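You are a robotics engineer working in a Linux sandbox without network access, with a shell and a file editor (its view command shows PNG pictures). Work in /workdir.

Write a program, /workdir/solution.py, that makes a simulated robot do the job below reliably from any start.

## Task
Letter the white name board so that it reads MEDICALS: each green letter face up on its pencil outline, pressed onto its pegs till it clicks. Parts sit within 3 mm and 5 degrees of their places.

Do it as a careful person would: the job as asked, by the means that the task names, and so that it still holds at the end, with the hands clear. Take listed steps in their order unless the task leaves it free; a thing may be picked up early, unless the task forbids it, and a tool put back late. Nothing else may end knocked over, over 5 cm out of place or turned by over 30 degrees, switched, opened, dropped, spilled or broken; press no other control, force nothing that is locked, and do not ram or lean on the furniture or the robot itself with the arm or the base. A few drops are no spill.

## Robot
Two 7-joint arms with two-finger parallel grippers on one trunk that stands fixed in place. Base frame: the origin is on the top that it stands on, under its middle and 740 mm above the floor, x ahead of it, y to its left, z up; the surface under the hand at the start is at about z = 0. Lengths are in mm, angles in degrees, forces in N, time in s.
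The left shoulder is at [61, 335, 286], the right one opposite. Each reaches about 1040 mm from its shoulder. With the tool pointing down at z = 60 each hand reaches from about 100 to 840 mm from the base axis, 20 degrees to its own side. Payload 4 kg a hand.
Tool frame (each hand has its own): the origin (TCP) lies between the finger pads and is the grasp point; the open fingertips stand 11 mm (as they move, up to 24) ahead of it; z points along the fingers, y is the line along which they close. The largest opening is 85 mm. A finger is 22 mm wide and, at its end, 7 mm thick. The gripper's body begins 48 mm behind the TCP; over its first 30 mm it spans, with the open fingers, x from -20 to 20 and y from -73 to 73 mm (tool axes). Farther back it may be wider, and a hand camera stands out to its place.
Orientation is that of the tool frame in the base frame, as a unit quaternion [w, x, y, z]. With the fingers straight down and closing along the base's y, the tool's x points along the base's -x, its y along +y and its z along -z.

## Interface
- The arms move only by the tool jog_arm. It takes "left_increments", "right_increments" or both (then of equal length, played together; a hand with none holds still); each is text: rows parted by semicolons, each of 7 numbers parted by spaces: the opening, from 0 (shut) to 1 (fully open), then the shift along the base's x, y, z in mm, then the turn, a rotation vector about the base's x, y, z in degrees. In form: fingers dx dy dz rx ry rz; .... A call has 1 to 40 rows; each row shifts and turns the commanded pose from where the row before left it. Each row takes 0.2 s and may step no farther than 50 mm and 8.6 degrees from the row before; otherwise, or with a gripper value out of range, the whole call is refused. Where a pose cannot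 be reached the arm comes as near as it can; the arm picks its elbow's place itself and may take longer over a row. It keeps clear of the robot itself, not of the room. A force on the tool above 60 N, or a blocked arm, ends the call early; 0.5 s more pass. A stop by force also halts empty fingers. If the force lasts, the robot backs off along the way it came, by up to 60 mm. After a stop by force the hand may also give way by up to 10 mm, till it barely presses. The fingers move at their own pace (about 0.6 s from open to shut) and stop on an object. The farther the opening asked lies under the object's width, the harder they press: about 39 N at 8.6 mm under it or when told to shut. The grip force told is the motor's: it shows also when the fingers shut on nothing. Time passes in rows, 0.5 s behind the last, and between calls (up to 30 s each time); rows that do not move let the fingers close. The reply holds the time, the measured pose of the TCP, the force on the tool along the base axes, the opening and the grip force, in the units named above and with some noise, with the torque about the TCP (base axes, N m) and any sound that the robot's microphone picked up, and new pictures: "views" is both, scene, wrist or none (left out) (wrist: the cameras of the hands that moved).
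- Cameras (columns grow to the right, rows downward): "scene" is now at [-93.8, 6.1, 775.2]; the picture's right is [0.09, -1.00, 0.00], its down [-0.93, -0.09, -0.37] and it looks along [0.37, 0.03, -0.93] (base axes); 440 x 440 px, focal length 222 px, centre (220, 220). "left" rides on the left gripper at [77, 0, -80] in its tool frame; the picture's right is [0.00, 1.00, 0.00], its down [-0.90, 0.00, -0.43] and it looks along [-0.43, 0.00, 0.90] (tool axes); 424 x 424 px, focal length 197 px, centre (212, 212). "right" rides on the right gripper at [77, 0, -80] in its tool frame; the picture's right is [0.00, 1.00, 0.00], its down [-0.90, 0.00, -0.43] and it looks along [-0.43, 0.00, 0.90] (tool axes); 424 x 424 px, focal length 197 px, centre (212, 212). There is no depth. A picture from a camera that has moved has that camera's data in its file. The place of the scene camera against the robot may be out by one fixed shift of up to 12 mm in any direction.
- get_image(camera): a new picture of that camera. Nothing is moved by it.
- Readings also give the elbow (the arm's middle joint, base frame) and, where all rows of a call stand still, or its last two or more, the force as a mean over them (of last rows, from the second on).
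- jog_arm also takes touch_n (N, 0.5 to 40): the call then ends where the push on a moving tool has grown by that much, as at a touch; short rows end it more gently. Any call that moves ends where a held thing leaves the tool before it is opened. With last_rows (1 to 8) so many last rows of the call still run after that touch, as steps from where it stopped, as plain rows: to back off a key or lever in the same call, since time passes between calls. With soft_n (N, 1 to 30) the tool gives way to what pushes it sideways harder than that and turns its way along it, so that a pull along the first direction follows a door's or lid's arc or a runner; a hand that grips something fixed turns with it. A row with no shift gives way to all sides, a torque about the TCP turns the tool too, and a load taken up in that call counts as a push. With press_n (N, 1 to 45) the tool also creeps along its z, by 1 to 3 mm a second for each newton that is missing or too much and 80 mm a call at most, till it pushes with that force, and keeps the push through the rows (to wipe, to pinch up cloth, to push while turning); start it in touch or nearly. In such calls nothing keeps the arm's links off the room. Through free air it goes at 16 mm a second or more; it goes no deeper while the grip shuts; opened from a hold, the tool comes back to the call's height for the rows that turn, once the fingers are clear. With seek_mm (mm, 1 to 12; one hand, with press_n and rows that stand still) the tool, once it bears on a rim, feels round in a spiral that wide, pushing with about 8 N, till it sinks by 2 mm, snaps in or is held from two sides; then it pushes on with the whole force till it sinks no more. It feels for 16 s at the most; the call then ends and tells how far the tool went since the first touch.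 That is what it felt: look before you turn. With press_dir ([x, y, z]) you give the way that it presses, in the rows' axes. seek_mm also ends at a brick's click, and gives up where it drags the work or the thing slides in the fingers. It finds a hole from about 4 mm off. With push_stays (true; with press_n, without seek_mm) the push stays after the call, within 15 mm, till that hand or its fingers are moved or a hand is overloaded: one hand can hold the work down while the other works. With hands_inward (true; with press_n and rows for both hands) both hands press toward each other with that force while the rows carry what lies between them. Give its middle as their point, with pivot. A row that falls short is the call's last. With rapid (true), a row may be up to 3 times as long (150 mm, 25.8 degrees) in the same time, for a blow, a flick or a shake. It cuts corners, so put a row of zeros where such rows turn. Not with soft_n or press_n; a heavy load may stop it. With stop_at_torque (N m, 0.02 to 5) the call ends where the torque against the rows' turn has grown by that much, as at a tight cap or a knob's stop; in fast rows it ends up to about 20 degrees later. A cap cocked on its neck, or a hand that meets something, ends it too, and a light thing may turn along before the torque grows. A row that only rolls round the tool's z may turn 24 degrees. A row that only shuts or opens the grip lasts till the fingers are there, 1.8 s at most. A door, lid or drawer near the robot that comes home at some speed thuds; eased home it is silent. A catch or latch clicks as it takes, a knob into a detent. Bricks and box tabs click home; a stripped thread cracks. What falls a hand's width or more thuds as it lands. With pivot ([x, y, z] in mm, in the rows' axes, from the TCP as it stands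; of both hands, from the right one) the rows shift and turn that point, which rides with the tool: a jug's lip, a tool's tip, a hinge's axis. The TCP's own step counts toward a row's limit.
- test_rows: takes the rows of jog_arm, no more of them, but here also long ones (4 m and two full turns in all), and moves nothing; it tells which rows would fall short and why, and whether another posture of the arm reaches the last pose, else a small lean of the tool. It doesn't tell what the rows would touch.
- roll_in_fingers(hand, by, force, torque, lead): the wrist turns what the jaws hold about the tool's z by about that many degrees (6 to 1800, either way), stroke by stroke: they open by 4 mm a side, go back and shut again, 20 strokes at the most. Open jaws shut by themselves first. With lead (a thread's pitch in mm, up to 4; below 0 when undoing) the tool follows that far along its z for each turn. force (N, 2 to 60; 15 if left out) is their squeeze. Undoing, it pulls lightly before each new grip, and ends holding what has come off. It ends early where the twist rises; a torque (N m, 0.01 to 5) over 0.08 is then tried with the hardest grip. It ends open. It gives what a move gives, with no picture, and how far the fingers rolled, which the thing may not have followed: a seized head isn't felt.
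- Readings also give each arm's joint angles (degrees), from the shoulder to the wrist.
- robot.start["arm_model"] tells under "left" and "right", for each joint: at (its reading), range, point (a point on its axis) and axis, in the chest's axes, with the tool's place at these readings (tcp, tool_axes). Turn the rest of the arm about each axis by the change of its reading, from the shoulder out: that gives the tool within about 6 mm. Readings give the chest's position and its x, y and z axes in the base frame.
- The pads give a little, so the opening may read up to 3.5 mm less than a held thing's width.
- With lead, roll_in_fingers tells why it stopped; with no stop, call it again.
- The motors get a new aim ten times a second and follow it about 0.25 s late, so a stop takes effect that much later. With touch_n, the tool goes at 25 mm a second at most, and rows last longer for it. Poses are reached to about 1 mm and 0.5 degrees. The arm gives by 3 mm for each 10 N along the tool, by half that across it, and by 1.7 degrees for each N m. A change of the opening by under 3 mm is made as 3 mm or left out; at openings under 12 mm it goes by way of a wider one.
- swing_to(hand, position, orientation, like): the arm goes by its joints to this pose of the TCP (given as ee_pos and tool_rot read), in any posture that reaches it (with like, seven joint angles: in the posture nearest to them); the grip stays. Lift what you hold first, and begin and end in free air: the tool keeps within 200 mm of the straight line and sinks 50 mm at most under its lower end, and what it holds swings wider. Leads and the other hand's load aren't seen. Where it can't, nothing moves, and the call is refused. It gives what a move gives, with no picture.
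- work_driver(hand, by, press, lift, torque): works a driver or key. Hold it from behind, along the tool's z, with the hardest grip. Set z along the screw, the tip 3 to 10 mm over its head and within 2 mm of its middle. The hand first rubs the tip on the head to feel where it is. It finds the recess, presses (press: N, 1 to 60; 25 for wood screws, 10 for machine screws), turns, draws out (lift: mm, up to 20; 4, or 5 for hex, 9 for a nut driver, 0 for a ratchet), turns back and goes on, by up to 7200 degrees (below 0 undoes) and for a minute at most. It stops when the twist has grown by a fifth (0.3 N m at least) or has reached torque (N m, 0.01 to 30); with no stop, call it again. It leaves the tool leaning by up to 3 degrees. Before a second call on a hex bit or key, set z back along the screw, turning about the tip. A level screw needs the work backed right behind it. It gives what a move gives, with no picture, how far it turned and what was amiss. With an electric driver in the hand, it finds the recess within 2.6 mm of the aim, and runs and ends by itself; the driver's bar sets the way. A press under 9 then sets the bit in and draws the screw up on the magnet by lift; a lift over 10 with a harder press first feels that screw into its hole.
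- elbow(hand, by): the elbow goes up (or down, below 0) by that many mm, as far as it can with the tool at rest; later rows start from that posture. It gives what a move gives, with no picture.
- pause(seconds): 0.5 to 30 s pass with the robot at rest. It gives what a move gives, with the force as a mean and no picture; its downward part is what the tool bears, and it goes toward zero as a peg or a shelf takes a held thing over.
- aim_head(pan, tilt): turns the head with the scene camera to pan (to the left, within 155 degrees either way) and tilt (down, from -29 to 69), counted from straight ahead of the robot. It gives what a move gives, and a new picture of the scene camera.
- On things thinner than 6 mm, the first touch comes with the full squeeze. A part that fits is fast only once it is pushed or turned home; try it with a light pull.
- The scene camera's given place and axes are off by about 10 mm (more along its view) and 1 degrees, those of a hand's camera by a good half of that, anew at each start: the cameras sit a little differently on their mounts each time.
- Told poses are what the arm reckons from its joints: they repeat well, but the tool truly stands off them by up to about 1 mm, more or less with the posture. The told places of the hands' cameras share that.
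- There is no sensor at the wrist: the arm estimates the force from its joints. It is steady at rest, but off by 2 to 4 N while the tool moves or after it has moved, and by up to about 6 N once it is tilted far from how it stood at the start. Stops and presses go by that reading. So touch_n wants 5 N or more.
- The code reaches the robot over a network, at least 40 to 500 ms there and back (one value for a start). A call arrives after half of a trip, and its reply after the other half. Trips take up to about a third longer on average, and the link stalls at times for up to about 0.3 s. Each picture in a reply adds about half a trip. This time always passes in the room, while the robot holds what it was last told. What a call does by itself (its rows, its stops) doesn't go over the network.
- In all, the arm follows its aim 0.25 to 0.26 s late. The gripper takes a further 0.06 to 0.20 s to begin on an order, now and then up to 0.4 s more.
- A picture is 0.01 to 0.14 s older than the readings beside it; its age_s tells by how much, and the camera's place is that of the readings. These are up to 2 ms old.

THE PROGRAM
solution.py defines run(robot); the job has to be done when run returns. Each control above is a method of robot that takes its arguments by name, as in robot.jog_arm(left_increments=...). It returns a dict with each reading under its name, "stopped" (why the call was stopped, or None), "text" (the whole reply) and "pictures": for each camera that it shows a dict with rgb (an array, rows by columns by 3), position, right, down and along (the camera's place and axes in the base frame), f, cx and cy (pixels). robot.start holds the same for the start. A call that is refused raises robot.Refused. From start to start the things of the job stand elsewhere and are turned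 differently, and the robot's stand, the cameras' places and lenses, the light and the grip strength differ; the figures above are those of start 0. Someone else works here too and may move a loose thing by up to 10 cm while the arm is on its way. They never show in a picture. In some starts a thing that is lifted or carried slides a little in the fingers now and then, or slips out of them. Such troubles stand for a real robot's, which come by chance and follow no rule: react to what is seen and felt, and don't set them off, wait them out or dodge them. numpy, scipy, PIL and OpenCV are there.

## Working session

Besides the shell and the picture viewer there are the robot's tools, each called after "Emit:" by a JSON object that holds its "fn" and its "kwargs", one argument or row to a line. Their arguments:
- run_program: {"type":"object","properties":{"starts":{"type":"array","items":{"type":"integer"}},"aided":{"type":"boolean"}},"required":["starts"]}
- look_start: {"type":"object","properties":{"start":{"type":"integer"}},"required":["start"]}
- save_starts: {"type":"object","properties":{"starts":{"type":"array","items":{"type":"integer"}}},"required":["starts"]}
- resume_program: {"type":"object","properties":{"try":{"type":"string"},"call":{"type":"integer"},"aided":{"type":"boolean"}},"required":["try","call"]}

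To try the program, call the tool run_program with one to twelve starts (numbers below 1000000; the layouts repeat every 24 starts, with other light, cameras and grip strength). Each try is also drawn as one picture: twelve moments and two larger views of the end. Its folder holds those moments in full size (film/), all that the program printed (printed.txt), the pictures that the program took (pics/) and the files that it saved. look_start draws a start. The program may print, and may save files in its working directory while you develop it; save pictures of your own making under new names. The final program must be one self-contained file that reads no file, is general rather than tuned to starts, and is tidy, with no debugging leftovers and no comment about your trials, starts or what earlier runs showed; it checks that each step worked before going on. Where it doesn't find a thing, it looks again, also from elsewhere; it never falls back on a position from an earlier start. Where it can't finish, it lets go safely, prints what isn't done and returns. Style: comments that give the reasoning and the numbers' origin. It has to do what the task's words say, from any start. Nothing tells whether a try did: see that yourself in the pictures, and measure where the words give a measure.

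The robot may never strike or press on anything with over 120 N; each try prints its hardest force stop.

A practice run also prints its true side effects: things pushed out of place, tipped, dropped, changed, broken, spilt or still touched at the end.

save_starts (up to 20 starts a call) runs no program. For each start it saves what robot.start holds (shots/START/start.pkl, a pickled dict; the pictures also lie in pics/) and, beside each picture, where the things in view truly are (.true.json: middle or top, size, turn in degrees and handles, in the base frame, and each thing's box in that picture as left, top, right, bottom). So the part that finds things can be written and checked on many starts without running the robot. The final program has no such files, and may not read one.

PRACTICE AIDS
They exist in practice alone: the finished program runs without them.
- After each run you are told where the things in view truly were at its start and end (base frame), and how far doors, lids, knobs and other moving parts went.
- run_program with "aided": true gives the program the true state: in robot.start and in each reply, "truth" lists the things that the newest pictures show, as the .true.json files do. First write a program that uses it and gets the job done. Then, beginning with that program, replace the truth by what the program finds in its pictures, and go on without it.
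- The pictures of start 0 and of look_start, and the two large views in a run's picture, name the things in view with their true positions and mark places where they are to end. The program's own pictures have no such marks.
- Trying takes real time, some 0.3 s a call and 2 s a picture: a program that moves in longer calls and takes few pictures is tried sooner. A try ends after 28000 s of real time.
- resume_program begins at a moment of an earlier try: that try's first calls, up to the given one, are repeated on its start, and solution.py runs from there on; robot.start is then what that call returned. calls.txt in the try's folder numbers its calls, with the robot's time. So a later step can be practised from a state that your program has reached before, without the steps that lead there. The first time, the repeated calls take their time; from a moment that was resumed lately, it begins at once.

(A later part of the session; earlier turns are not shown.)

```bash
cd /workdir; ls; ls dev dev/src; wc -l dev/src/*.py; cat dev/build.sh; cat dev/src/a_geometry.py dev/src/b_vision.py
```

```text
dev
pics
runs
shots
solution.py
start0
dev:
all.py
avg.npy
avg.py
ba.py
ba2.py
bars.pkl
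bars2.pkl
base.py
boards.pkl
boards13.pkl
boards2.pkl
build.sh
col.py
dbg.py
debug.py
drops.py
e1.py
e2.py
e3.py
ed.py
first.pkl
first103.pkl
hands.pkl
hands2.pkl
holes.pkl
kin.py
list.py
load.py
m0.png
m1.png
m2.png
m3.png
mkbars.py
mkboard.py
mkboard2.py
mkhand.py
mkhand2.py
mont.py
pb.sh
pics.py
pics2.py
poly.pkl
poly.py
pr.sh
rect.py
replay.py
runs
shots
showlog.py
src
src_020
src_028
t.py
t1.py
t10.py
t11.py
t12.py
t13.py
t14.py
t15.py
t16.py
t17.py
t18.py
t19.py
t2.py
t20.py
t21.py
t22.py
t23.py
t24.py
t25.py
t26.py
t27.py
t28.py
t29.py
t3.py
t30.py
t31.py
t32.py
t33.py
t34.py
t35.py
t36.py
t37.py
t38.py
t39.py
t4.py
t40.py
t41.py
t42.py
t43.py
t44.py
t45.py
t46.py
t47.py
t48.py
t5.py
t6.py
t7.py
t8.py
t9.py
v.png
v2.png
views.pkl
x1.py
x2.py
x3.py
x4.py
x5.py
x6.py
x7.py

dev/src:
a_geometry.py
b_vision.py
c_find.py
d_arm.py
e_grips.py
f_job.py
  180 dev/src/a_geometry.py
  183 dev/src/b_vision.py
  461 dev/src/c_find.py
  274 dev/src/d_arm.py
   93 dev/src/e_grips.py
  666 dev/src/f_job.py
 1857 total
#!/bin/bash
cd /workdir; cat dev/src/*.py dev/debug.py dev/${1:-x5}.py > solution.py; python3 -m pyflakes solution.py 2>/dev/null | head; python3 -c "import solution"
"""Letter the name board MEDICALS.

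The scene camera finds the board and whatever is green. Each hand calibrates its own camera on the
board, then reads the letters by their shape. A letter is gripped by its edges, measured in the
fingers against the board's markings in one and the same picture, lowered onto its pegs and pressed
till it clicks. A letter that lies on its side, or that no hand can take straight to its place, is
first set down on a free spot of the table.

Lengths are in mm, angles in degrees, forces in N. A pose is a 4 x 4 matrix.
"""
import copy
import itertools
from collections import namedtuple

import cv2
import numpy as np
from numpy.linalg import inv, norm
from scipy.optimize import least_squares
from scipy.spatial.transform import Rotation


# ---------------------------------------------------------------- poses

def shift(x=0.0, y=0.0, z=0.0):
    pose = np.eye(4)
    pose[:3, 3] = x, y, z
    return pose


def turn(axis, angle):
    i, j = {"x": (1, 2), "y": (2, 0), "z": (0, 1)}[axis]
    c, s = np.cos(np.radians(angle)), np.sin(np.radians(angle))
    pose = np.eye(4)
    pose[i, i], pose[i, j], pose[j, i], pose[j, j] = c, -s, s, c
    return pose


def nudge(six):
    """The pose of a shift and a rotation vector."""
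    pose = shift(*six[:3])
    pose[:3, :3] = Rotation.from_rotvec(six[3:], degrees=True).as_matrix()
    return pose


def step_between(start, end):
    """Shift and rotation vector, in base axes, that lead from one pose to another."""
    spin = Rotation.from_matrix(end[:3, :3] @ start[:3, :3].T).as_rotvec(degrees=True)
    return np.r_[end[:3, 3] - start[:3, 3], spin]


def carry(pose, points):
    return np.asarray(points, float) @ pose[:3, :3].T + pose[:3, 3]


def bearing(vector):
    return np.degrees(np.arctan2(vector[1], vector[0]))


def lean(pose):
    """Angle of a pose's z axis from the vertical."""
    return np.degrees(np.arccos(np.clip(pose[2, 2], -1, 1)))


def wrap(angle):
    return (angle + 180) % 360 - 180


def at_height(points, z):
    points = np.asarray(points, float)
    return np.concatenate([points, np.full_like(points[..., :1], z)], -1)


def grid(xs, ys, z):
    """Points of a level plane, as a picture whose rows go with y and whose columns go with x."""
    return at_height(np.stack(np.meshgrid(xs, ys), -1), z)


def pointing(heading, tilt):
    """Tool axes, fingers down, with the hand camera toward heading; tilt raises the camera's side."""
    return turn("z", heading) @ turn("x", 180) @ turn("y", tilt)


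# ---------------------------------------------------------------- the board and its letters
# The shapes are measured off the board, in rectified close-ups of its pencil outlines. A letter's
# frame has its origin in the middle of its back, x along the writing and z toward its face; the
# board's frame has the same axes, in the middle of its top.

WORD = "MEDICALS"
THICK = 16.0                 # of a letter
BOARD_TOP = 18.0             # above the table
BOARD_HALF = (235.0, 70.0)
BAND_HALF = (228.0, 63.0)    # middle line of the green border
PEG_HIGH = 7.0
PENCIL_INSET = 0.27          # the pencil line runs this far inside a letter's edge
PLACE_X = dict(zip(WORD, (-169, -111, -58, -16.5, 23.5, 77, 129, 175)))
PLACE_Y = -20.0
BAR_WIDE = 12.5              # the I
# A letter at rest over a point: face up, on its side and facing along x, and face down.
UPRIGHT = np.eye(4)
LYING = shift(-THICK / 2, 0, BAR_WIDE / 2) @ turn("y", 90)
FACE_DOWN = shift(z=THICK) @ turn("y", 180)
RESTS = (UPRIGHT, LYING, FACE_DOWN)


def rolls_needed(pose):
    """How many quarter turns a letter is from lying face up."""
    return int((lean(pose) + 30) // 90)


def mirrored(half, factor):
    return half + [(x * factor[0], y * factor[1]) for x, y in reversed(half)]


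S_HALF = [(17.27, 18.6), (12.9, 22.95), (6.6, 25.9), (-0.5, 26.95), (-7.8, 25.65), (-14.1, 22.1),
          (-18.25, 17.05), (-19.85, 10.95), (-18.4, 3.9), (-14, -0.8), (-7.85, -3.7), (0.1, -5.95),
          (5.6, -7.6), (8.2, -9.2), (8.1, -12.15), (4.65, -14.7), (-0.45, -15.6), (-4.7, -14.6),
          (-8.2, -12.26)]

# Outer rings run anticlockwise and holes clockwise, so the letter is always on the left.
OUTLINES = {
    "M": [mirrored([(0, -18.5), (4.15, -18.5), (14.3, 8.9), (14.4, -26.7), (25.6, -26.7),
                    (25.6, 26.7), (11.2, 26.7), (0, -3.15)], (-1, 1))],
    "E": [mirrored([(-18.7, -26.7), (18.7, -26.7), (18.7, -15.5), (-7.55, -15.5), (-7.55, -5),
                    (14.7, -5)], (1, -1))],
    "D": [mirrored([(-21.65, -26.7), (-1.4, -26.7), (3.5, -25.9), (9.1, -23.7), (14.4, -19.3),
                    (18.35, -13.7), (20.7, -7.6), (21.85, 0)], (1, -1)),
          mirrored([(-10.45, 15.5), (-2.5, 15.5), (2.35, 14.55), (6.6, 11.3), (9.35, 6.6),
                    (10.7, 0)], (1, -1))],
    "I": [mirrored([(6, -26.7), (6, 26.7)], (-1, 1))],
    "C": [mirrored([(-10.2, 0), (-8.95, 6.3), (-6.25, 11.2), (-2, 14.5), (3.2, 15.6), (8.05, 13.9),
                    (12.2, 10.05), (20.85, 16.6), (17, 21.3), (10.95, 25.05), (4.6, 26.8),
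                    (-2.1, 26.35), (-8.4, 23.8), (-13.35, 19.9), (-17.5, 14.7), (-20.2, 7.7),
                    (-21.35, 0)], (1, -1))],
    "A": [mirrored([(8.9, -16.65), (12.35, -26.7), (24.45, -26.7), (6.75, 26.7)], (-1, 1)),
          [(5.6, -6.87), (-5.6, -6.87), (0, 10.2)]],
    "L": [[(-17.5, -26.7), (17.5, -26.7), (17.5, -15.5), (-6.4, -15.5), (-6.4, 26.7),
           (-17.5, 26.7)]],
    "S": [S_HALF + [(-x, -y) for x, y in S_HALF]],
}
# Face down, the L and the S show their mirror images, which go by small letters here. The others
# keep their shapes. All show two peg holes then, which lie as the pegs stand on the board.
OUTLINES.update({name.lower(): [[(-x, y) for x, y in OUTLINES[name][0][::-1]]] for name in "LS"})
HOLES = {"M": ((-20, -17), (20, 17)), "E": ((-13, -18), (9, 21)), "D": ((-16, 17), (16, 0)),
         "I": ((0, -18), (0, 18)), "C": ((2, -21), (2, 21)), "A": ((-16, -19.5), (0, 19)),
         "L": ((-12, 18), (10, -21)), "S": ((0, -21), (0, 21))}

# Points on a line or an edge that a picture can show, each with its normal. Layer names the colour
# measure; width is that of a dark line, or 0 for an edge whose colour lies behind the normal.
Marks = namedtuple("Marks", "points normals layer width")


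def marks_along(rings, spacing, z, layer, width=0.0, outset=0.0):
    points, normals = [], []
    for ring in rings:
        for a, b in zip(np.array(ring, float), np.roll(ring, -1, axis=0)):
            length = norm(b - a)
            if length < 2:
                continue
            along = (b - a) / length
            normal = np.array([along[1], -along[0]])
            # Blur rounds the corners, so the points keep 1.2 mm away from them.
            count = max(1, round((length - 2.4) / spacing))
            for s in 1.2 + (length - 2.4) * (np.arange(count) + 0.5) / count:
                points.append(a + s * along + outset * normal)
                normals.append(normal)
    return Marks(at_height(points, z), at_height(normals, 0), layer, width)


def place_of(name):
    return shift(PLACE_X[name], PLACE_Y)


FACES = {name: marks_along(rings, 1.5, THICK, "green", outset=PENCIL_INSET)
         for name, rings in OUTLINES.items()}
PENCIL = {name: marks_along([np.add(ring, (PLACE_X[name], PLACE_Y)) for ring in OUTLINES[name]],
                            3.0, 0, "light", 0.5) for name in WORD}
CORNERS = [(-1, -1), (1, -1), (1, 1), (-1, 1)]
BAND = marks_along([np.multiply(BAND_HALF, CORNERS)], 4.0, 0, "light", 3.0)
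RIM = marks_along([np.subtract(BOARD_HALF, inset) * CORNERS for inset in (0, 15)], 3, 0, None).points


# ---------------------------------------------------------------- measuring in pictures

class View:
    """A picture with its camera. The mount, once it is known, corrects the camera's told pose."""

    def __init__(self, reply, camera, mount=None):
        picture = reply["pictures"][camera]
        r, g, b = cv2.split(picture["rgb"].astype(np.float32))
        # Red is the channel in which the green border and the blue table are darkest.
        self.layers = {"light": r, "green": g - (r + b) / 2, "red": r - (g + b) / 2,
                       "blue": (b - r) / (b + r + 10), "grey": (r + g + b) / 3,
                       "luma": 0.3 * r + 0.59 * g + 0.11 * b}
        axes = np.stack([picture["right"], picture["down"], picture["along"]], 1)
        self.told = shift(*picture["position"])
        self.told[:3, :3] = Rotation.from_matrix(axes).as_matrix()
        self.mount, self.on_hand = mount, camera != "scene"
        self.focal = picture["f"]
        self.centre = np.array([picture["cx"], picture["cy"]]) - 0.5

    @property
    def camera(self):
        return self.told if self.mount is None else self.told @ self.mount

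    @property
    def doubt(self):
        """The angle in radians by which a line of sight may be off, its origin's error included."""
        return 0.005 if self.mount is not None else 0.018 if self.on_hand else 0.028

    def pixels(self, points):
        seen = carry(inv(self.camera), points)
        return seen[..., :2] / np.maximum(seen[..., 2:], 1.0) * self.focal + self.centre

    def sample(self, layer, points):
        """A layer's values at a 2D array of points; NaN outside the picture."""
        where = self.pixels(points).astype(np.float32)
        return cv2.remap(self.layers[layer], where[..., 0], where[..., 1], cv2.INTER_LINEAR,
                         borderValue=np.nan)

    def clear(self, points):
        """Which points a hand camera shows above its fingers, or between them when they are open."""
        across, down = np.moveaxis(self.pixels(points) - self.centre, -1, 0) / self.focal
        between = (np.abs(across) < 0.22) & (down < 0.6)
        return (np.abs(across) < 1.05) & (down > -1.05) & ((down < 0.09) | between)

    def covered(self, letters, heights):
        """The pixels that these letters, given with their poses, take up at these heights in them."""
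        mask = np.zeros(self.layers["green"].shape, np.uint8)
        for (name, pose), z in itertools.product(letters.items(), heights):
            rings = [self.pixels(carry(pose, at_height(ring, z))) for ring in OUTLINES[name]]
            if np.abs(rings[0]).max() < 2000:
                cv2.fillPoly(mask, [np.round(ring * 8).astype(np.int32) for ring in rings], 1, shift=3)
        return cv2.dilate(mask, np.ones((3, 3))).astype(np.float32)

    def without(self, letters, heights=np.linspace(0, THICK, 9)):
        """This view with the green taken out of these letters."""
        view = copy.copy(self)
        green = self.layers["green"] * (1 - self.covered(letters, heights))
        view.layers = {**self.layers, "green": green}
        return view

    def onto(self, points, z):
        """Where the lines of sight through points meet the level z."""
        eye = self.camera[:3, 3]
        return eye + (points - eye) * (z - eye[2]) / (points[..., 2:] - eye[2])


# Where marks were found: the marks' own points, the pixels, and the normals in the picture.
# Shown holds the sums of the squared x and y parts of the normals of all marks that weren't hidden.
Trace = namedtuple("Trace", "points normals pixels across shown")


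def trace(view, pose, marks, reach, faint=False):
    """Look for each mark along its normal, up to reach mm from where the pose puts it.

    With faint, a step in brightness stands in for a green edge that doesn't show.
    """
    here = view.pixels(carry(pose, marks.points))
    tangents = np.cross(marks.normals, (0, 0, 1))
    along = view.pixels(carry(pose, marks.points + tangents)) - here
    across = along[:, ::-1] * (1, -1) / (norm(along, axis=1, keepdims=True) + 1e-9)
    pixel = max(norm(carry(inv(view.camera) @ pose, marks.points), axis=1).min(), 100) / view.focal
    pitch = pixel / 4
    # The profile is compared half a line's width plus the blur to either side of each spot.
    side = round((marks.width / 2 + (2.0 if marks.width else 1.0) * pixel) / pitch)
    count = round(reach / pitch) + side
    offsets = np.arange(-count - side, count + side + 1) * pitch
    spots = carry(pose, marks.points[:, None] + marks.normals[:, None] * offsets[:, None])
    profile = view.sample(marks.layer, spots)
    before, middle, after = profile[:, :-2 * side], profile[:, side:-side], profile[:, 2 * side:]
    offsets = offsets[side:-side]
    if marks.width:
        # A line is darker than both of its sides, which are alike; that rules out plain edges.
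        white = np.maximum(before, after) + 30
        response = ((before + after) / 2 - middle) / white
        merit = response - np.abs(before - after) / white
        least = 0.15 if marks.width > 1 else 0.025
    else:
        response = merit = before - after
        least = 5.0 if marks.layer == "green" else 15.0
    if faint:
        # Glare or shade can take the green out of a face; then a tenth of its brightness will do.
        # Three profiles side by side even out the grain.
        luma = sum(view.sample("luma", spots + aside * tangents[:, None] @ pose[:3, :3].T)
                   for aside in (-0.6, 0, 0.6)) / 3
        before, after = luma[:, :-2 * side], luma[:, 2 * side:]
        pale = ~(merit[:, np.abs(offsets) <= reach] > least).any(1, keepdims=True)
        response = merit = np.where(
            pale, 10 * least * np.abs(before - after) / (np.maximum(before, after) + 30), merit)
    response, merit = np.nan_to_num(response), np.nan_to_num(merit)
    merit = merit * (np.abs(offsets) <= reach) * (1 - 0.4 * (offsets / reach) ** 2)
    best, rows = merit.argmax(1), np.arange(len(merit))
    near = np.abs(np.arange(len(offsets)) - best[:, None]) <= 1.5 * side
    weight = np.clip(response - 0.4 * response[rows, best, None], 0, None) * near
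    offset = weight @ offsets / (weight.sum(1) + 1e-9)
    if marks.layer == "green":
        # The cameras blur colour twice as much as brightness, so a step in brightness that lies
        # within a pixel tells better where the edge is. Light mixes before the gamma of 2.2.
        bright = np.nan_to_num(view.sample("luma", spots)) ** 2.2
        step = np.abs(bright[:, side + 2:2 - side] - bright[:, side - 2:-2 - side])
        step *= np.abs(offsets - offset[:, None]) < 1.5 * pixel
        top = step.max(1)
        weight = np.clip(step - 0.5 * top[:, None], 0, None)
        clear = top > 0.3 * bright[rows, best + side]
        offset = np.where(clear, weight @ offsets / (weight.sum(1) + 1e-9), offset)
    # Fingers and letters are far darker in red than the board, even in the hand's shadow.
    shown = np.isfinite(profile).all(1)
    if marks.layer != "green":
        shown &= view.sample("light", carry(pose, marks.points)[None])[0] > 30
        shown &= np.nan_to_num(view.sample("light", spots) - view.sample("green", spots)).max(1) > 70
        # At a grazing angle, with over 3 mm to a pixel, the board's markings run together.
        beside = view.pixels(carry(pose, marks.points + marks.normals)) - here
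        shown &= np.abs((beside * across).sum(1)) > 1 / 3
    found = shown & (merit[rows, best] > least)
    if 0 < marks.width < 1:
        # Where the white is blown out, a pencil line may vanish.
        shown &= found | (np.median(profile, 1) < 248)
    pixels = view.pixels(carry(pose, marks.points + marks.normals * offset[:, None]))
    return Trace(marks.points[found], marks.normals[found], pixels[found], across[found],
                 (marks.normals[shown, :2] ** 2).sum(0))


def misses(view, pose, traces, swell=0.0):
    """Distances in pixels between the marks, moved outward by swell, and where they were found."""
    return np.concatenate([
        ((view.pixels(carry(pose, t.points + swell * t.normals)) - t.pixels) * t.across).sum(1)
        for t in traces])


def solve(errors, spread, first):
    """Parameters that make pixel errors small, given how far from 0 each is expected to be.

    Neighbouring marks err alike, so each counts as good to half a pixel only. The Cauchy loss
    lets stray marks go, and also an expectation that the picture clearly contradicts.
    """
    spread = np.array(spread, float)
    result = least_squares(lambda x: np.r_[errors(x * spread) / 0.5, x], first / spread,
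                           loss="cauchy", max_nfev=25)
    return result.x * spread


Fit = namedtuple("Fit", "pose share share_x share_y firm_x")


def fit(view, pose, all_marks, spread, reaches, faint=False):
    """Refine a pose on a picture, in rounds of ever shorter reach.

    Spread gives the expected error of the pose in its own axes, and that of the edges' swell (blur
    and exposure move all edges of a thing outward or inward alike). Returns the pose and the share
    of the marks that lie right: of all, and of the unhidden ones that fix it along x and along y.
    Faint edges are easily mistaken, so they count only in the rounds of the shortest reach.
    """
    found, x = pose, np.zeros(7)
    for reach in reaches:
        traces = [trace(view, found, marks, reach, faint and reach <= 2) for marks in all_marks]
        x = solve(lambda x: misses(view, pose @ nudge(x[:6]), traces, x[6]), spread, x)
        found = pose @ nudge(x[:6])
    # A mark lies right within 0.8 pixels or, close to the camera, within half a millimetre.
    off = misses(view, found, traces, x[6])
    right = np.abs(off) < np.maximum(np.abs(misses(view, found, traces, x[6] + 0.5) - off), 0.8)
    firm = (np.concatenate([t.normals for t in traces])[right, :2] ** 2).sum(0)
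    return Fit(found, right.sum() / sum(len(marks.points) for marks in all_marks),
               *firm / (sum(t.shown for t in traces) + 1), firm[0])
```

```bash
cd /workdir; cat dev/src/c_find.py
```

```text
# ---------------------------------------------------------------- finding the board

def table_seen(view, points):
    """Where the blue table shows, among points of which it takes up a good part.

    Cameras have a colour cast, so the table is its own measure: white and grey things are less
    blue by 0.1 at least. Nearly black or blown-out pixels have no colour to go by.
    """
    blue, grey = view.sample("blue", points), view.sample("grey", points)
    lit = (grey > 40) & (grey < 230)
    return lit & (blue > np.percentile([*blue[lit], 0], 90) - 0.08)


def guess_board(view, middle, span):
    """The board's pose to about 5 mm, within span of middle, or None.

    A model of a white board with red writing along its top, ringed by table, is tried at all
    places and headings. Whatever is dark or out of the picture counts neither for nor against.
    """
    cell, half = 5.0, 55
    steps = np.arange(-span - half * cell, span + half * cell + 1, cell)
    points = grid(middle[0] + steps, middle[1] + steps, BOARD_TOP)
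    table = table_seen(view, points)
    light = view.sample("light", points)
    white = ((light > 110) & ~table).astype(np.float32) - table
    red = np.nan_to_num(np.clip(view.sample("red", points) / (light + 20) * 3 - 0.3, 0, 1))
    local = grid(*[np.arange(-half, half + 1) * cell] * 2, 0)
    best = (0.0, None)
    for heading in range(0, 360, 3):
        x, y, _ = np.moveaxis(carry(turn("z", -heading), local), -1, 0)
        out = np.maximum(np.abs(x) - BOARD_HALF[0], np.abs(y) - BOARD_HALF[1])
        inside, ring = out < 0, (out > 0) & (out < 30)
        writing = (np.abs(x) < 137) & (y > 15) & (y < 48)
        shape = inside / inside.sum() - ring / ring.sum()
        paint = writing / writing.sum() - 2 * (inside & ~writing) / inside.sum()
        score = (cv2.matchTemplate(white, shape.astype(np.float32), cv2.TM_CCORR) / 2
                 + cv2.matchTemplate(red, paint.astype(np.float32), cv2.TM_CCORR))
        _, top, _, (column, row) = cv2.minMaxLoc(score)
        if top > best[0]:
            best = (top, shift(*points[row + half, column + half]) @ turn("z", heading))
    return best[1] if best[0] > 0.6 else None


def fit_board(view, pose, marks):
    """The board as this picture shows it, or None if its markings aren't near the given pose."""

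    def near(start):
        return fit(view, start, marks, (3, 3, 2, 0.4, 0.4, 1, 0.1), (5, 3, 2))

    best = near(pose)
    if min(best.share_x, best.share_y) < 0.7 or norm(step_between(pose, best.pose)[:3]) > 3:
        # Only the border is far enough from other lines for a wide search, though the board's dark
        # side can pass for it. With its ends out of the picture it says nothing about the place
        # along the board. Hence several starts are tried, first across the board and then along it.
        pose = max((fit(view, pose @ shift(0, y), [BAND], (8, 8, 6, 1, 1, 2, 0.01), (14, 8, 4))
                    for y in (0, -12, 12)), key=lambda found: found.share).pose
        best = max([best] + [near(pose @ shift(x)) for x in range(-21, 22, 7)],
                   key=lambda found: found.firm_x * (found.share_y > 0.5))
    return best.pose if best.share_x > 0.55 and best.share_y > 0.5 and best.firm_x > 20 else None


def calibrate(views, poses, marks):
    """The camera's mount and the board's pose from views of it, each with its own fitted pose.

    The board lies level at a known height. Seen from several headings and places, only the true
    mount makes it stand still. Also returns the largest disagreement in mm that is left.
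    """
    traces = [[trace(view, pose, m, 2) for m in marks] for view, pose in zip(views, poses)]
    start = level(poses[0], BOARD_TOP)

    def errors(x):
        for view in views:
            view.mount = nudge(x[:6])
        board = start @ nudge((x[6], x[7], 0, 0, 0, x[8]))
        return [misses(view, board, t) for view, t in zip(views, traces)]

    spread = np.array((10, 10, 10, 2, 2, 2, 20, 20, 3), float)
    x = least_squares(lambda x: np.r_[np.concatenate(errors(x * spread)), x], np.zeros(9),
                      loss="soft_l1").x * spread
    x = solve(lambda x: np.concatenate(errors(x)), spread, x)
    worst = max(np.percentile(np.abs(e), 80) for e in errors(x))
    return nudge(x[:6]), start @ nudge((x[6], x[7], 0, 0, 0, x[8])), worst


def level(pose, z):
    return shift(*pose[:2, 3], z) @ turn("z", bearing(pose[:, 0]))


def learn_writing(views, poses):
    """Marks on the edges of the board's red writing, which no letter ever covers."""
    cell = 0.5
    points = grid(np.arange(-200, 200, cell), np.arange(10, 56, cell), 0)
    total = weights = 1e-9
    for view, pose in zip(views, poses):
        spots = carry(pose, points)
        light = view.sample("light", spots)
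        # Near views count most; fingers in the way are dark.
        weight = (light > 70) * (200 / norm(spots - view.camera[:3, 3], axis=-1)) ** 6
        total = total + weight * np.nan_to_num(view.sample("red", spots))
        weights = weights + weight
    red = cv2.GaussianBlur(total / weights, (0, 0), 1.0)
    edge = (np.percentile(red, 97) + np.percentile(red, 30)) / 2
    down, right = np.gradient(red, cell)
    slope = np.hypot(right, down) + 1e-9
    away = (red - edge) / slope
    rows, columns = np.nonzero((np.abs(away) < cell / 2) & (slope > 0.3 * edge))
    rows, columns = rows[::5], columns[::5]
    normals = at_height(-np.stack([right, down], -1) / slope[..., None], 0)[rows, columns]
    return Marks(points[rows, columns] + normals * away[rows, columns, None], normals, "red", 0.0)


# ---------------------------------------------------------------- finding the letters

CELL = 2.0   # of the rectified pictures in which letters are read
SHAPES = [name for name in OUTLINES if name != "I"]
KEYS = [(name, heading) for name in SHAPES for heading in range(0, 360, 6)]


def stencil(name, heading):
    """A letter's face on 40 x 40 cells, with zero mean and unit length, for correlation."""
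    fine = np.zeros((320, 320), np.uint8)
    rings = [carry(turn("z", heading), at_height(ring, 0))[:, :2] for ring in OUTLINES[name]]
    cv2.fillPoly(fine, [np.round(ring * 8 / CELL + 159.5).astype(np.int32) for ring in rings], 255)
    face = cv2.resize(fine, (40, 40), interpolation=cv2.INTER_AREA).ravel().astype(np.float32)
    return (face - face.mean()) / norm(face - face.mean())


STENCILS = np.array([stencil(*key) for key in KEYS])
RING = np.array([carry(turn("z", angle), (34, 0, THICK / 2)) for angle in range(0, 360, 15)])


def green_mask(view, points, board):
    """Which points of a level grid look as green as a letter."""
    green, grey = np.nan_to_num(view.sample("green", points)), view.sample("grey", points)
    # The median is the table with the camera's cast. Its grain adds up to 0.06, a letter 0.1 in glare.
    tint = green / (grey + 1)
    mask = (green > 6) & (tint > np.median([*tint[grey > 40][::17], 0]) + 0.09)
    # Yellow passes that test, and so do the board's own sides.
    mask &= view.sample("red", points) < 0
    return mask & ((off_board(board, view.onto(points, 0)) > 3) | (off_board(board, points) < -10))


def patches(mask, points):
    """The points of each patch in a grid's mask that is about as large as a letter, or a few."""
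    cell = norm(points[0, 1] - points[0, 0])
    # 5 mm drops the board's border (3 mm) and keeps the letters' strokes (11 mm).
    size = int(5 / cell) + 1
    mask = cv2.morphologyEx(mask.astype(np.uint8), cv2.MORPH_OPEN, np.ones((size, size)))
    count, labels, stats, _ = cv2.connectedComponentsWithStats(mask)
    return [points[labels == k] for k in range(1, count)
            if 250 < stats[k, cv2.CC_STAT_AREA] * cell ** 2 < 9000]


def box_round(points):
    """The frame of the smallest rectangle round level points, y along it; its width and length."""
    middle, size, angle = cv2.minAreaRect(points[:, :2].astype(np.float32))
    frame = shift(*middle, points[0, 2]) @ turn("z", angle if size[0] < size[1] else angle + 90)
    return frame, min(size), max(size)


def green_spots(view, board):
    """The middles of the green patches that a hand camera is near enough to read."""
    eye = view.camera[:3, 3]
    steps = np.arange(-330, 331, CELL)
    ahead = view.onto(eye + view.camera[:3, 2], THICK)
    points = grid(ahead[0] + steps, ahead[1] + steps, THICK)
    spots = []
    for patch in patches(green_mask(view, points, board), points):
        spots.append(patch.mean(0))
        frame, _, length = box_round(patch)
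        # A long patch may be two letters that touch.
        if length > 80:
            spots += list(carry(frame, [(0, side * (length / 2 - 26), 0) for side in (-1, 1)]))
    # Beyond 450 mm a stroke is under 5 pixels wide; at a flat angle the sides hide the gaps.
    return [spot for spot in spots if norm(spot - eye) < min(450, 2 * (eye[2] - THICK))]


def off_board(board, points):
    """How far points lie outside the board's outline; below 0 inside."""
    return (np.abs(carry(inv(board), points)[..., :2]) - BOARD_HALF).max(-1)


def match_letters(view, plane):
    """For each shape its likeness and best pose, its back on a plane near that plane's origin."""
    steps = (np.arange(60) - 29.5) * CELL
    green = np.nan_to_num(view.sample("green", carry(plane, grid(steps, steps, THICK))))
    # Faces are more than twice as green as the letters' sides.
    face = np.clip(green / max(np.percentile(green[15:45, 15:45], 93), 10), 0.3, 0.7)
    windows = np.lib.stride_tricks.sliding_window_view(face, (40, 40)).reshape(-1, 1600)
    windows = windows - windows.mean(1, keepdims=True)
    likeness = windows @ STENCILS.T / (norm(windows, axis=1, keepdims=True) + 1e-3)
    matches = []
    for name in SHAPES:
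        own = likeness * [key[0] == name for key in KEYS]
        window, k = np.unravel_index(own.argmax(), own.shape)
        row, column = divmod(window, 21)
        pose = shift((column - 10) * CELL, (row - 10) * CELL) @ turn("z", KEYS[k][1])
        matches.append((own.max(), name, plane @ pose))
    return sorted(matches, key=lambda match: -match[0])


FLAT = (3, 3, 0.7, 0.3, 0.3, 4, 0.2)   # expected errors of a letter that lies on the table
ASKEW = (3, 3, 4, 6, 6, 4, 0.2)        # of one that may lean on something
HELD = (2, 1, 1.5, 0.7, 2, 1.5, 0.3)   # of one that may have slid between the pads
STILL = (0.01,) * 6 + (0.3,)           # and of one that hasn't


def fit_lying(view, name, pose):
    """How much of a loose letter's outline shows near a pose, and its exact pose if most does."""
    base = BOARD_TOP if pose[2, 3] > BOARD_TOP / 2 else 0.0
    # At the highest it lies on another letter. A larger ring, like a roll of tape, would fit as a
    # C that floats above that.
    highest = base + THICK + 4
    flat = fit(view, pose, [FACES[name]], FLAT, (5, 3, 2, 2))
    if flat.share < 0.85:
        askew = fit(view, pose, [FACES[name]], ASKEW, (5, 3, 2, 2))
        if askew.share > max(flat.share + 0.1, 0.75) and -5 < askew.pose[2, 3] < highest:
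            return askew.share, askew.pose
    if flat.share < 0.7 or not -10 < flat.pose[2, 3] < highest:
        return flat.share, None
    if flat.pose[2, 3] > base + 3.5 or lean(flat.pose) > 5:
        return flat.share, flat.pose
    # It lies flat, so its height is known better than the picture tells it.
    face = view.onto(carry(flat.pose, (0, 0, THICK)), base + THICK)
    return flat.share, shift(*face[:2], base) @ turn("z", bearing(flat.pose[:, 0]))


def find_bar(view, plane, share):
    """The rough frame of a bar like the I at a plane's origin, or None.

    What has that share of the green at the origin belongs to the bar. The frame stands under the
    top's far edge, with x across the bar and toward the camera.
    """
    steps = np.arange(-50.0, 51)
    points = carry(plane, grid(steps, steps, 14))
    green = cv2.GaussianBlur(np.nan_to_num(view.sample("green", points)), (0, 0), 1.0)
    grey = np.nanmedian(view.sample("grey", points[15:-15, 15:-15]))
    floor = max(min(share * np.median(green[47:54, 47:54]), 0.4 * grey), 4)
    labels = cv2.connectedComponents((green > floor).astype(np.uint8))[1]
    if not labels[50, 50]:
        return None
    patch = (labels == labels[50, 50]).astype(np.uint8)
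    # A green bar that has no table round it is a part of something else.
    around = cv2.dilate(patch, np.ones((19, 19))) > cv2.dilate(patch, np.ones((7, 7)))
    if plane[2, 3] == 0 and table_seen(view, points)[around].mean() < 0.2:
        return None
    cells = grid(steps, steps, 0)[patch > 0]
    bar, width, length = box_round(cells)
    if not (48 < length < 72 and 10 < width < 38 and len(cells) > 0.78 * width * length):
        return None
    bar = plane @ bar
    if carry(inv(bar), view.camera[:3, 3])[0] < 0:
        bar = bar @ turn("z", 180)
    eye = carry(inv(bar), view.camera[:3, 3] - (0, 0, 14))
    slant = np.abs(eye[:2]) / eye[2]
    if width > 22 + THICK * slant[0] or length > 60 + THICK * slant[1]:
        return None
    # The edges far from the camera are those of the top; the near ones may belong to the sides.
    return bar @ shift(-width / 2, np.sign(eye[1]) * (27.5 - length / 2))


def bar_section(view, bar):
    """The width of the bar's top, which is the I's face or one of its sides, and where it begins."""
    starts = np.arange(-8, 8, 0.25)

    def step(layer, x, z):
        before, after = (view.sample(layer, carry(bar, grid(starts + x + side, np.arange(-20, 21), z)))
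                         for side in (-0.7, 0.7))
        return np.nan_to_num(after - before).mean(0)

    def edge(x, z, greener):
        """The logarithm lets a faint edge between top and side count beside the strong outer ones."""
        green = step("green", x, z)
        green = np.clip(greener * green, 0, None) if greener else np.abs(green)
        return np.log(np.abs(step("luma", x, z)) + 2 * green + 3)

    options = []
    for wide, high in ((BAR_WIDE, THICK), (THICK, BAR_WIDE)):
        score = edge(0, high, 1) + edge(wide, high, 0) + edge(wide, 0, -1)
        options.append((score.max(), wide, starts[score.argmax()]))
    log("section", round(options[0][0] - options[1][0], 2))
    return max(options)[1:]


def shows_holes(view, name, pose):
    """Whether the two peg holes show, with the letter in this pose."""
    steps, dark = np.arange(-7, 7.1, 0.5), 0
    for x, y in HOLES[name]:
        luma = view.sample("luma", carry(pose, grid(x + steps, y + steps, 0)))
        luma = cv2.blur(np.nan_to_num(luma), (5, 5))
        # Shade may fall across a letter, so a spot is compared with those 4.5 mm (9 cells) from it.
        beside = np.min([luma[:-18, 9:-9], luma[18:, 9:-9], luma[9:-9, :-18], luma[9:-9, 18:]], 0)
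        dark += (beside - luma[9:-9, 9:-9]) / (beside + 10) / 2
    log("holes", name, round(dark.max(), 2))
    # Holes are darker by a third at least; grain makes up to 0.07.
    return dark.max() > 0.14


def read_bar(view, plane, former):
    """The pose of the I, on whichever side it lies, if the patch at the plane's origin is a bar.

    Where the picture can't tell to which side the face of a lying I looks, a former pose decides.
    """
    # A side has a third of the face's green; but so may a glow on the table or a thing nearby.
    bars = (find_bar(view, plane, share) for share in (0.25, 0.55))
    bar = next((bar for bar in bars if bar is not None), None)
    if bar is None:
        return None
    wide, start = bar_section(view, bar)
    middle = bar @ shift(start + wide / 2)
    if wide == BAR_WIDE:
        down = middle @ FACE_DOWN
        return down if shows_holes(view, "I", down) else fit_lying(view, "I", middle)[1]
    toward, away = middle @ LYING, middle @ turn("z", 180) @ LYING
    eye = carry(inv(middle), view.camera[:3, 3])
    if shows_holes(view, "I", away):
        return away
    # The near side has to be some 6 pixels high for its holes to show for certain.
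    certain = BAR_WIDE * (eye[0] - THICK / 2) / (eye @ eye) * view.focal > 6
    return toward if certain or former is None or former[:3, 2] @ bar[:3, 0] > 0 else away


def read_patch(view, plane, former):
    """The name and pose of the letter that lies on a plane at its origin, or twice None."""
    pose = read_bar(view, plane, former)
    if pose is not None:
        return "I", pose
    # With glare on it an E can look like an L, so the outlines decide among the likeliest three.
    fits = [(*fit_lying(view, name, pose), name)
            for likeness, name, pose in match_letters(view, plane)[:3] if likeness > 0.5]
    _, pose, name = max(fits, key=lambda found: found[0], default=(0, None, None))
    if pose is None:
        return None, None
    down = pose @ FACE_DOWN @ turn("z", 180 if name in "EDC" else 0)
    if name not in "LS" and shows_holes(view, name.upper(), down):
        return name.upper(), down
    return (name, pose) if name in WORD else (None, None)


def read_letters(view, board, seated, known):
    """The poses of the loose letters that a hand camera's picture shows well."""
    # Letters that are accounted for are blanked, or one that has fallen against them would merge.
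    view, found = view.without(seated), {}
    for spot in green_spots(view, board):
        # A letter that has slipped from the fingers may lie on the board, askew on its pegs.
        raised = view.onto(spot, BOARD_TOP + THICK)
        planes = [shift(*spot[:2], 0)] if off_board(board, spot) > 0 else []
        if off_board(board, raised) < 15:
            planes.append(shift(*raised[:2], BOARD_TOP))
        for plane in planes:
            name, pose = read_patch(view, plane, known.get("I"))
            # A part of a letter can pass for another letter, so a ring round it has to show.
            if name and name not in seated and view.clear(middle_of(pose) + RING).all():
                found[name] = pose
                view = view.without({name: pose})
                break
    return found


def middle_of(pose):
    return carry(pose, (0, 0, THICK / 2))


def face_apart(one, other):
    """The distance between the middles of a letter's face in two poses."""
    return norm(carry(one, (0, 0, THICK)) - carry(other, (0, 0, THICK)))


def lies_at(view, name, place):
    """Whether a picture shows a letter within 2 mm and 3 degrees of its place on the board."""
    # One picture tells little about depth and lean, so they are taken to be right unless it objects.
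    found = fit(view, place, [FACES[name]], (0.5, 0.5, 0.3, 0.1, 0.1, 0.7, 0.2), (3, 2))
    log("lies", name, round(found.share, 2), step_between(place, found.pose))
    return (found.share > 0.7 and face_apart(place, found.pose) < 2
            and norm(step_between(place, found.pose)[3:]) < 3)


def find_hold(view, name, tool, hold, seated):
    """The tool's pose in the frame of the letter that it holds, or None if that has slid far."""
    letter = tool @ inv(hold)
    points, normals = FACES[name][:2]
    x, y, _ = np.abs(carry(inv(hold), points)).T
    # The pads give, and hide 0.7 mm of the edges that they touch.
    pinched = (x < 12) & (y > y[x < 12].max(initial=0) - 0.8)
    points = points - 0.7 * normals * pinched[:, None]
    # An edge shows against the letter's own side, but not against the face of another letter.
    own = view.covered({name: letter}, np.linspace(0, THICK, 9))
    view.layers["behind"] = view.covered(seated, [THICK]) * (1 - own)
    shows = view.sample("behind", carry(letter, points + 2 * normals)[None])[0] == 0
    # In this frame the pads let the letter slide along x and z, and turn about y.
    frame = shift(*hold[:2, 3]) @ turn("z", bearing(hold[:, 1]) + 90)
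    expected = letter @ frame
    free = shows & ~pinched
    if free.sum() < 20:
        return None
    # A picture tells the depth poorly, so the letter is taken not to have moved if that fits, or
    # else by little. The pinched edges lie in shade and mislead; they count only for a real slide.
    for used, spread, reaches, needed, most in ((free, STILL, (2, 2), 0.85, 1),
                                                (free, HELD, (5, 3, 3, 2, 2), 0.7, 2.5),
                                                (shows, HELD, (5, 3, 3, 2, 2), 0.83, np.inf)):
        marks = Marks(carry(inv(frame), points[used]), normals[used] @ frame[:3, :3], "green", 0.0)
        found = fit(view, expected, [marks], spread, reaches, faint=True)
        log("hand", name, "%.2f %.2f %.2f" % (found.share, found.share_x, shows.mean()), step_between(np.eye(4), inv(letter @ frame) @ found.pose))
        if found.share > needed and found.share_x > 0.8 and norm(step_between(expected, found.pose)) < most:
            return frame @ inv(found.pose) @ tool
    return None


# ---------------------------------------------------------------- the room

class Room:
    """A map of where any picture has shown bare table, and of the distances to everything else."""

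    CELL = 10.0
    POINTS = grid(np.arange(-200, 1300, CELL), np.arange(-1000, 1200, CELL), 0)

    def __init__(self):
        self.seen = np.zeros(self.POINTS.shape[:2], np.uint8)
        self.certain = self.seen.copy()   # table even if the camera's told pose is off
        self.maps = {}

    def distances(self, mask):
        return self.CELL * cv2.distanceTransform(mask, cv2.DIST_L2, 5)

    def note(self, view, board):
        eye = view.camera[:3, 3]
        far = norm(self.POINTS - eye, axis=-1)
        shown = table_seen(view, self.POINTS) & (far < 2.3 * eye[2])
        if view.on_hand:
            # The fingers, in the lower half of the picture, have a blue sheen.
            shown &= view.pixels(self.POINTS)[..., 1] < view.centre[1]
        shown = cv2.medianBlur(shown.astype(np.uint8), 3)
        self.seen |= shown
        self.certain |= self.distances(shown) > view.doubt * far ** 2 / eye[2]
        # Only the largest piece is the table; a window may be blue as well.
        _, labels, stats, _ = cv2.connectedComponentsWithStats(self.seen, connectivity=4)
        bare = (labels == 1 + np.argmax([*stats[1:, cv2.CC_STAT_AREA], 0])).astype(np.uint8)
        if not (bare & self.certain).any():
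            return
        table = cv2.fillConvexPoly(0 * bare, cv2.convexHull(cv2.findNonZero(bare & self.certain)), 1)
        # The small things on the table are under 50 mm high. What is over 170 mm across both ways,
        # other than the board, may be a wall or stand tall.
        taken = 1 - bare
        if board is not None:
            taken[off_board(board, self.POINTS) < 25] = 0
        tall = cv2.morphologyEx(taken, cv2.MORPH_OPEN, np.ones((17, 17)))
        for name, free in (("low", bare & self.certain), ("tall", table & ~tall), ("edge", table)):
            self.maps[name] = self.distances(free) - self.distances(1 - free)

    def vacate(self, point):
        """A letter has been taken from here, so the table that it hid is bare."""
        for mask in (self.seen, self.certain):
            mask[norm((self.POINTS - point)[..., :2], axis=-1) < 45] = 1

    def gap(self, name, points):
        """Distance to the nearest "low" thing, "tall" thing or table "edge"; below 0 beyond it."""
        where = np.round((np.asarray(points)[..., :2] - self.POINTS[0, 0, :2]) / self.CELL)
        where = np.clip(where.astype(int), 0, np.subtract(self.seen.shape[::-1], 1))
        return self.maps[name][where[..., 1], where[..., 0]]
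```

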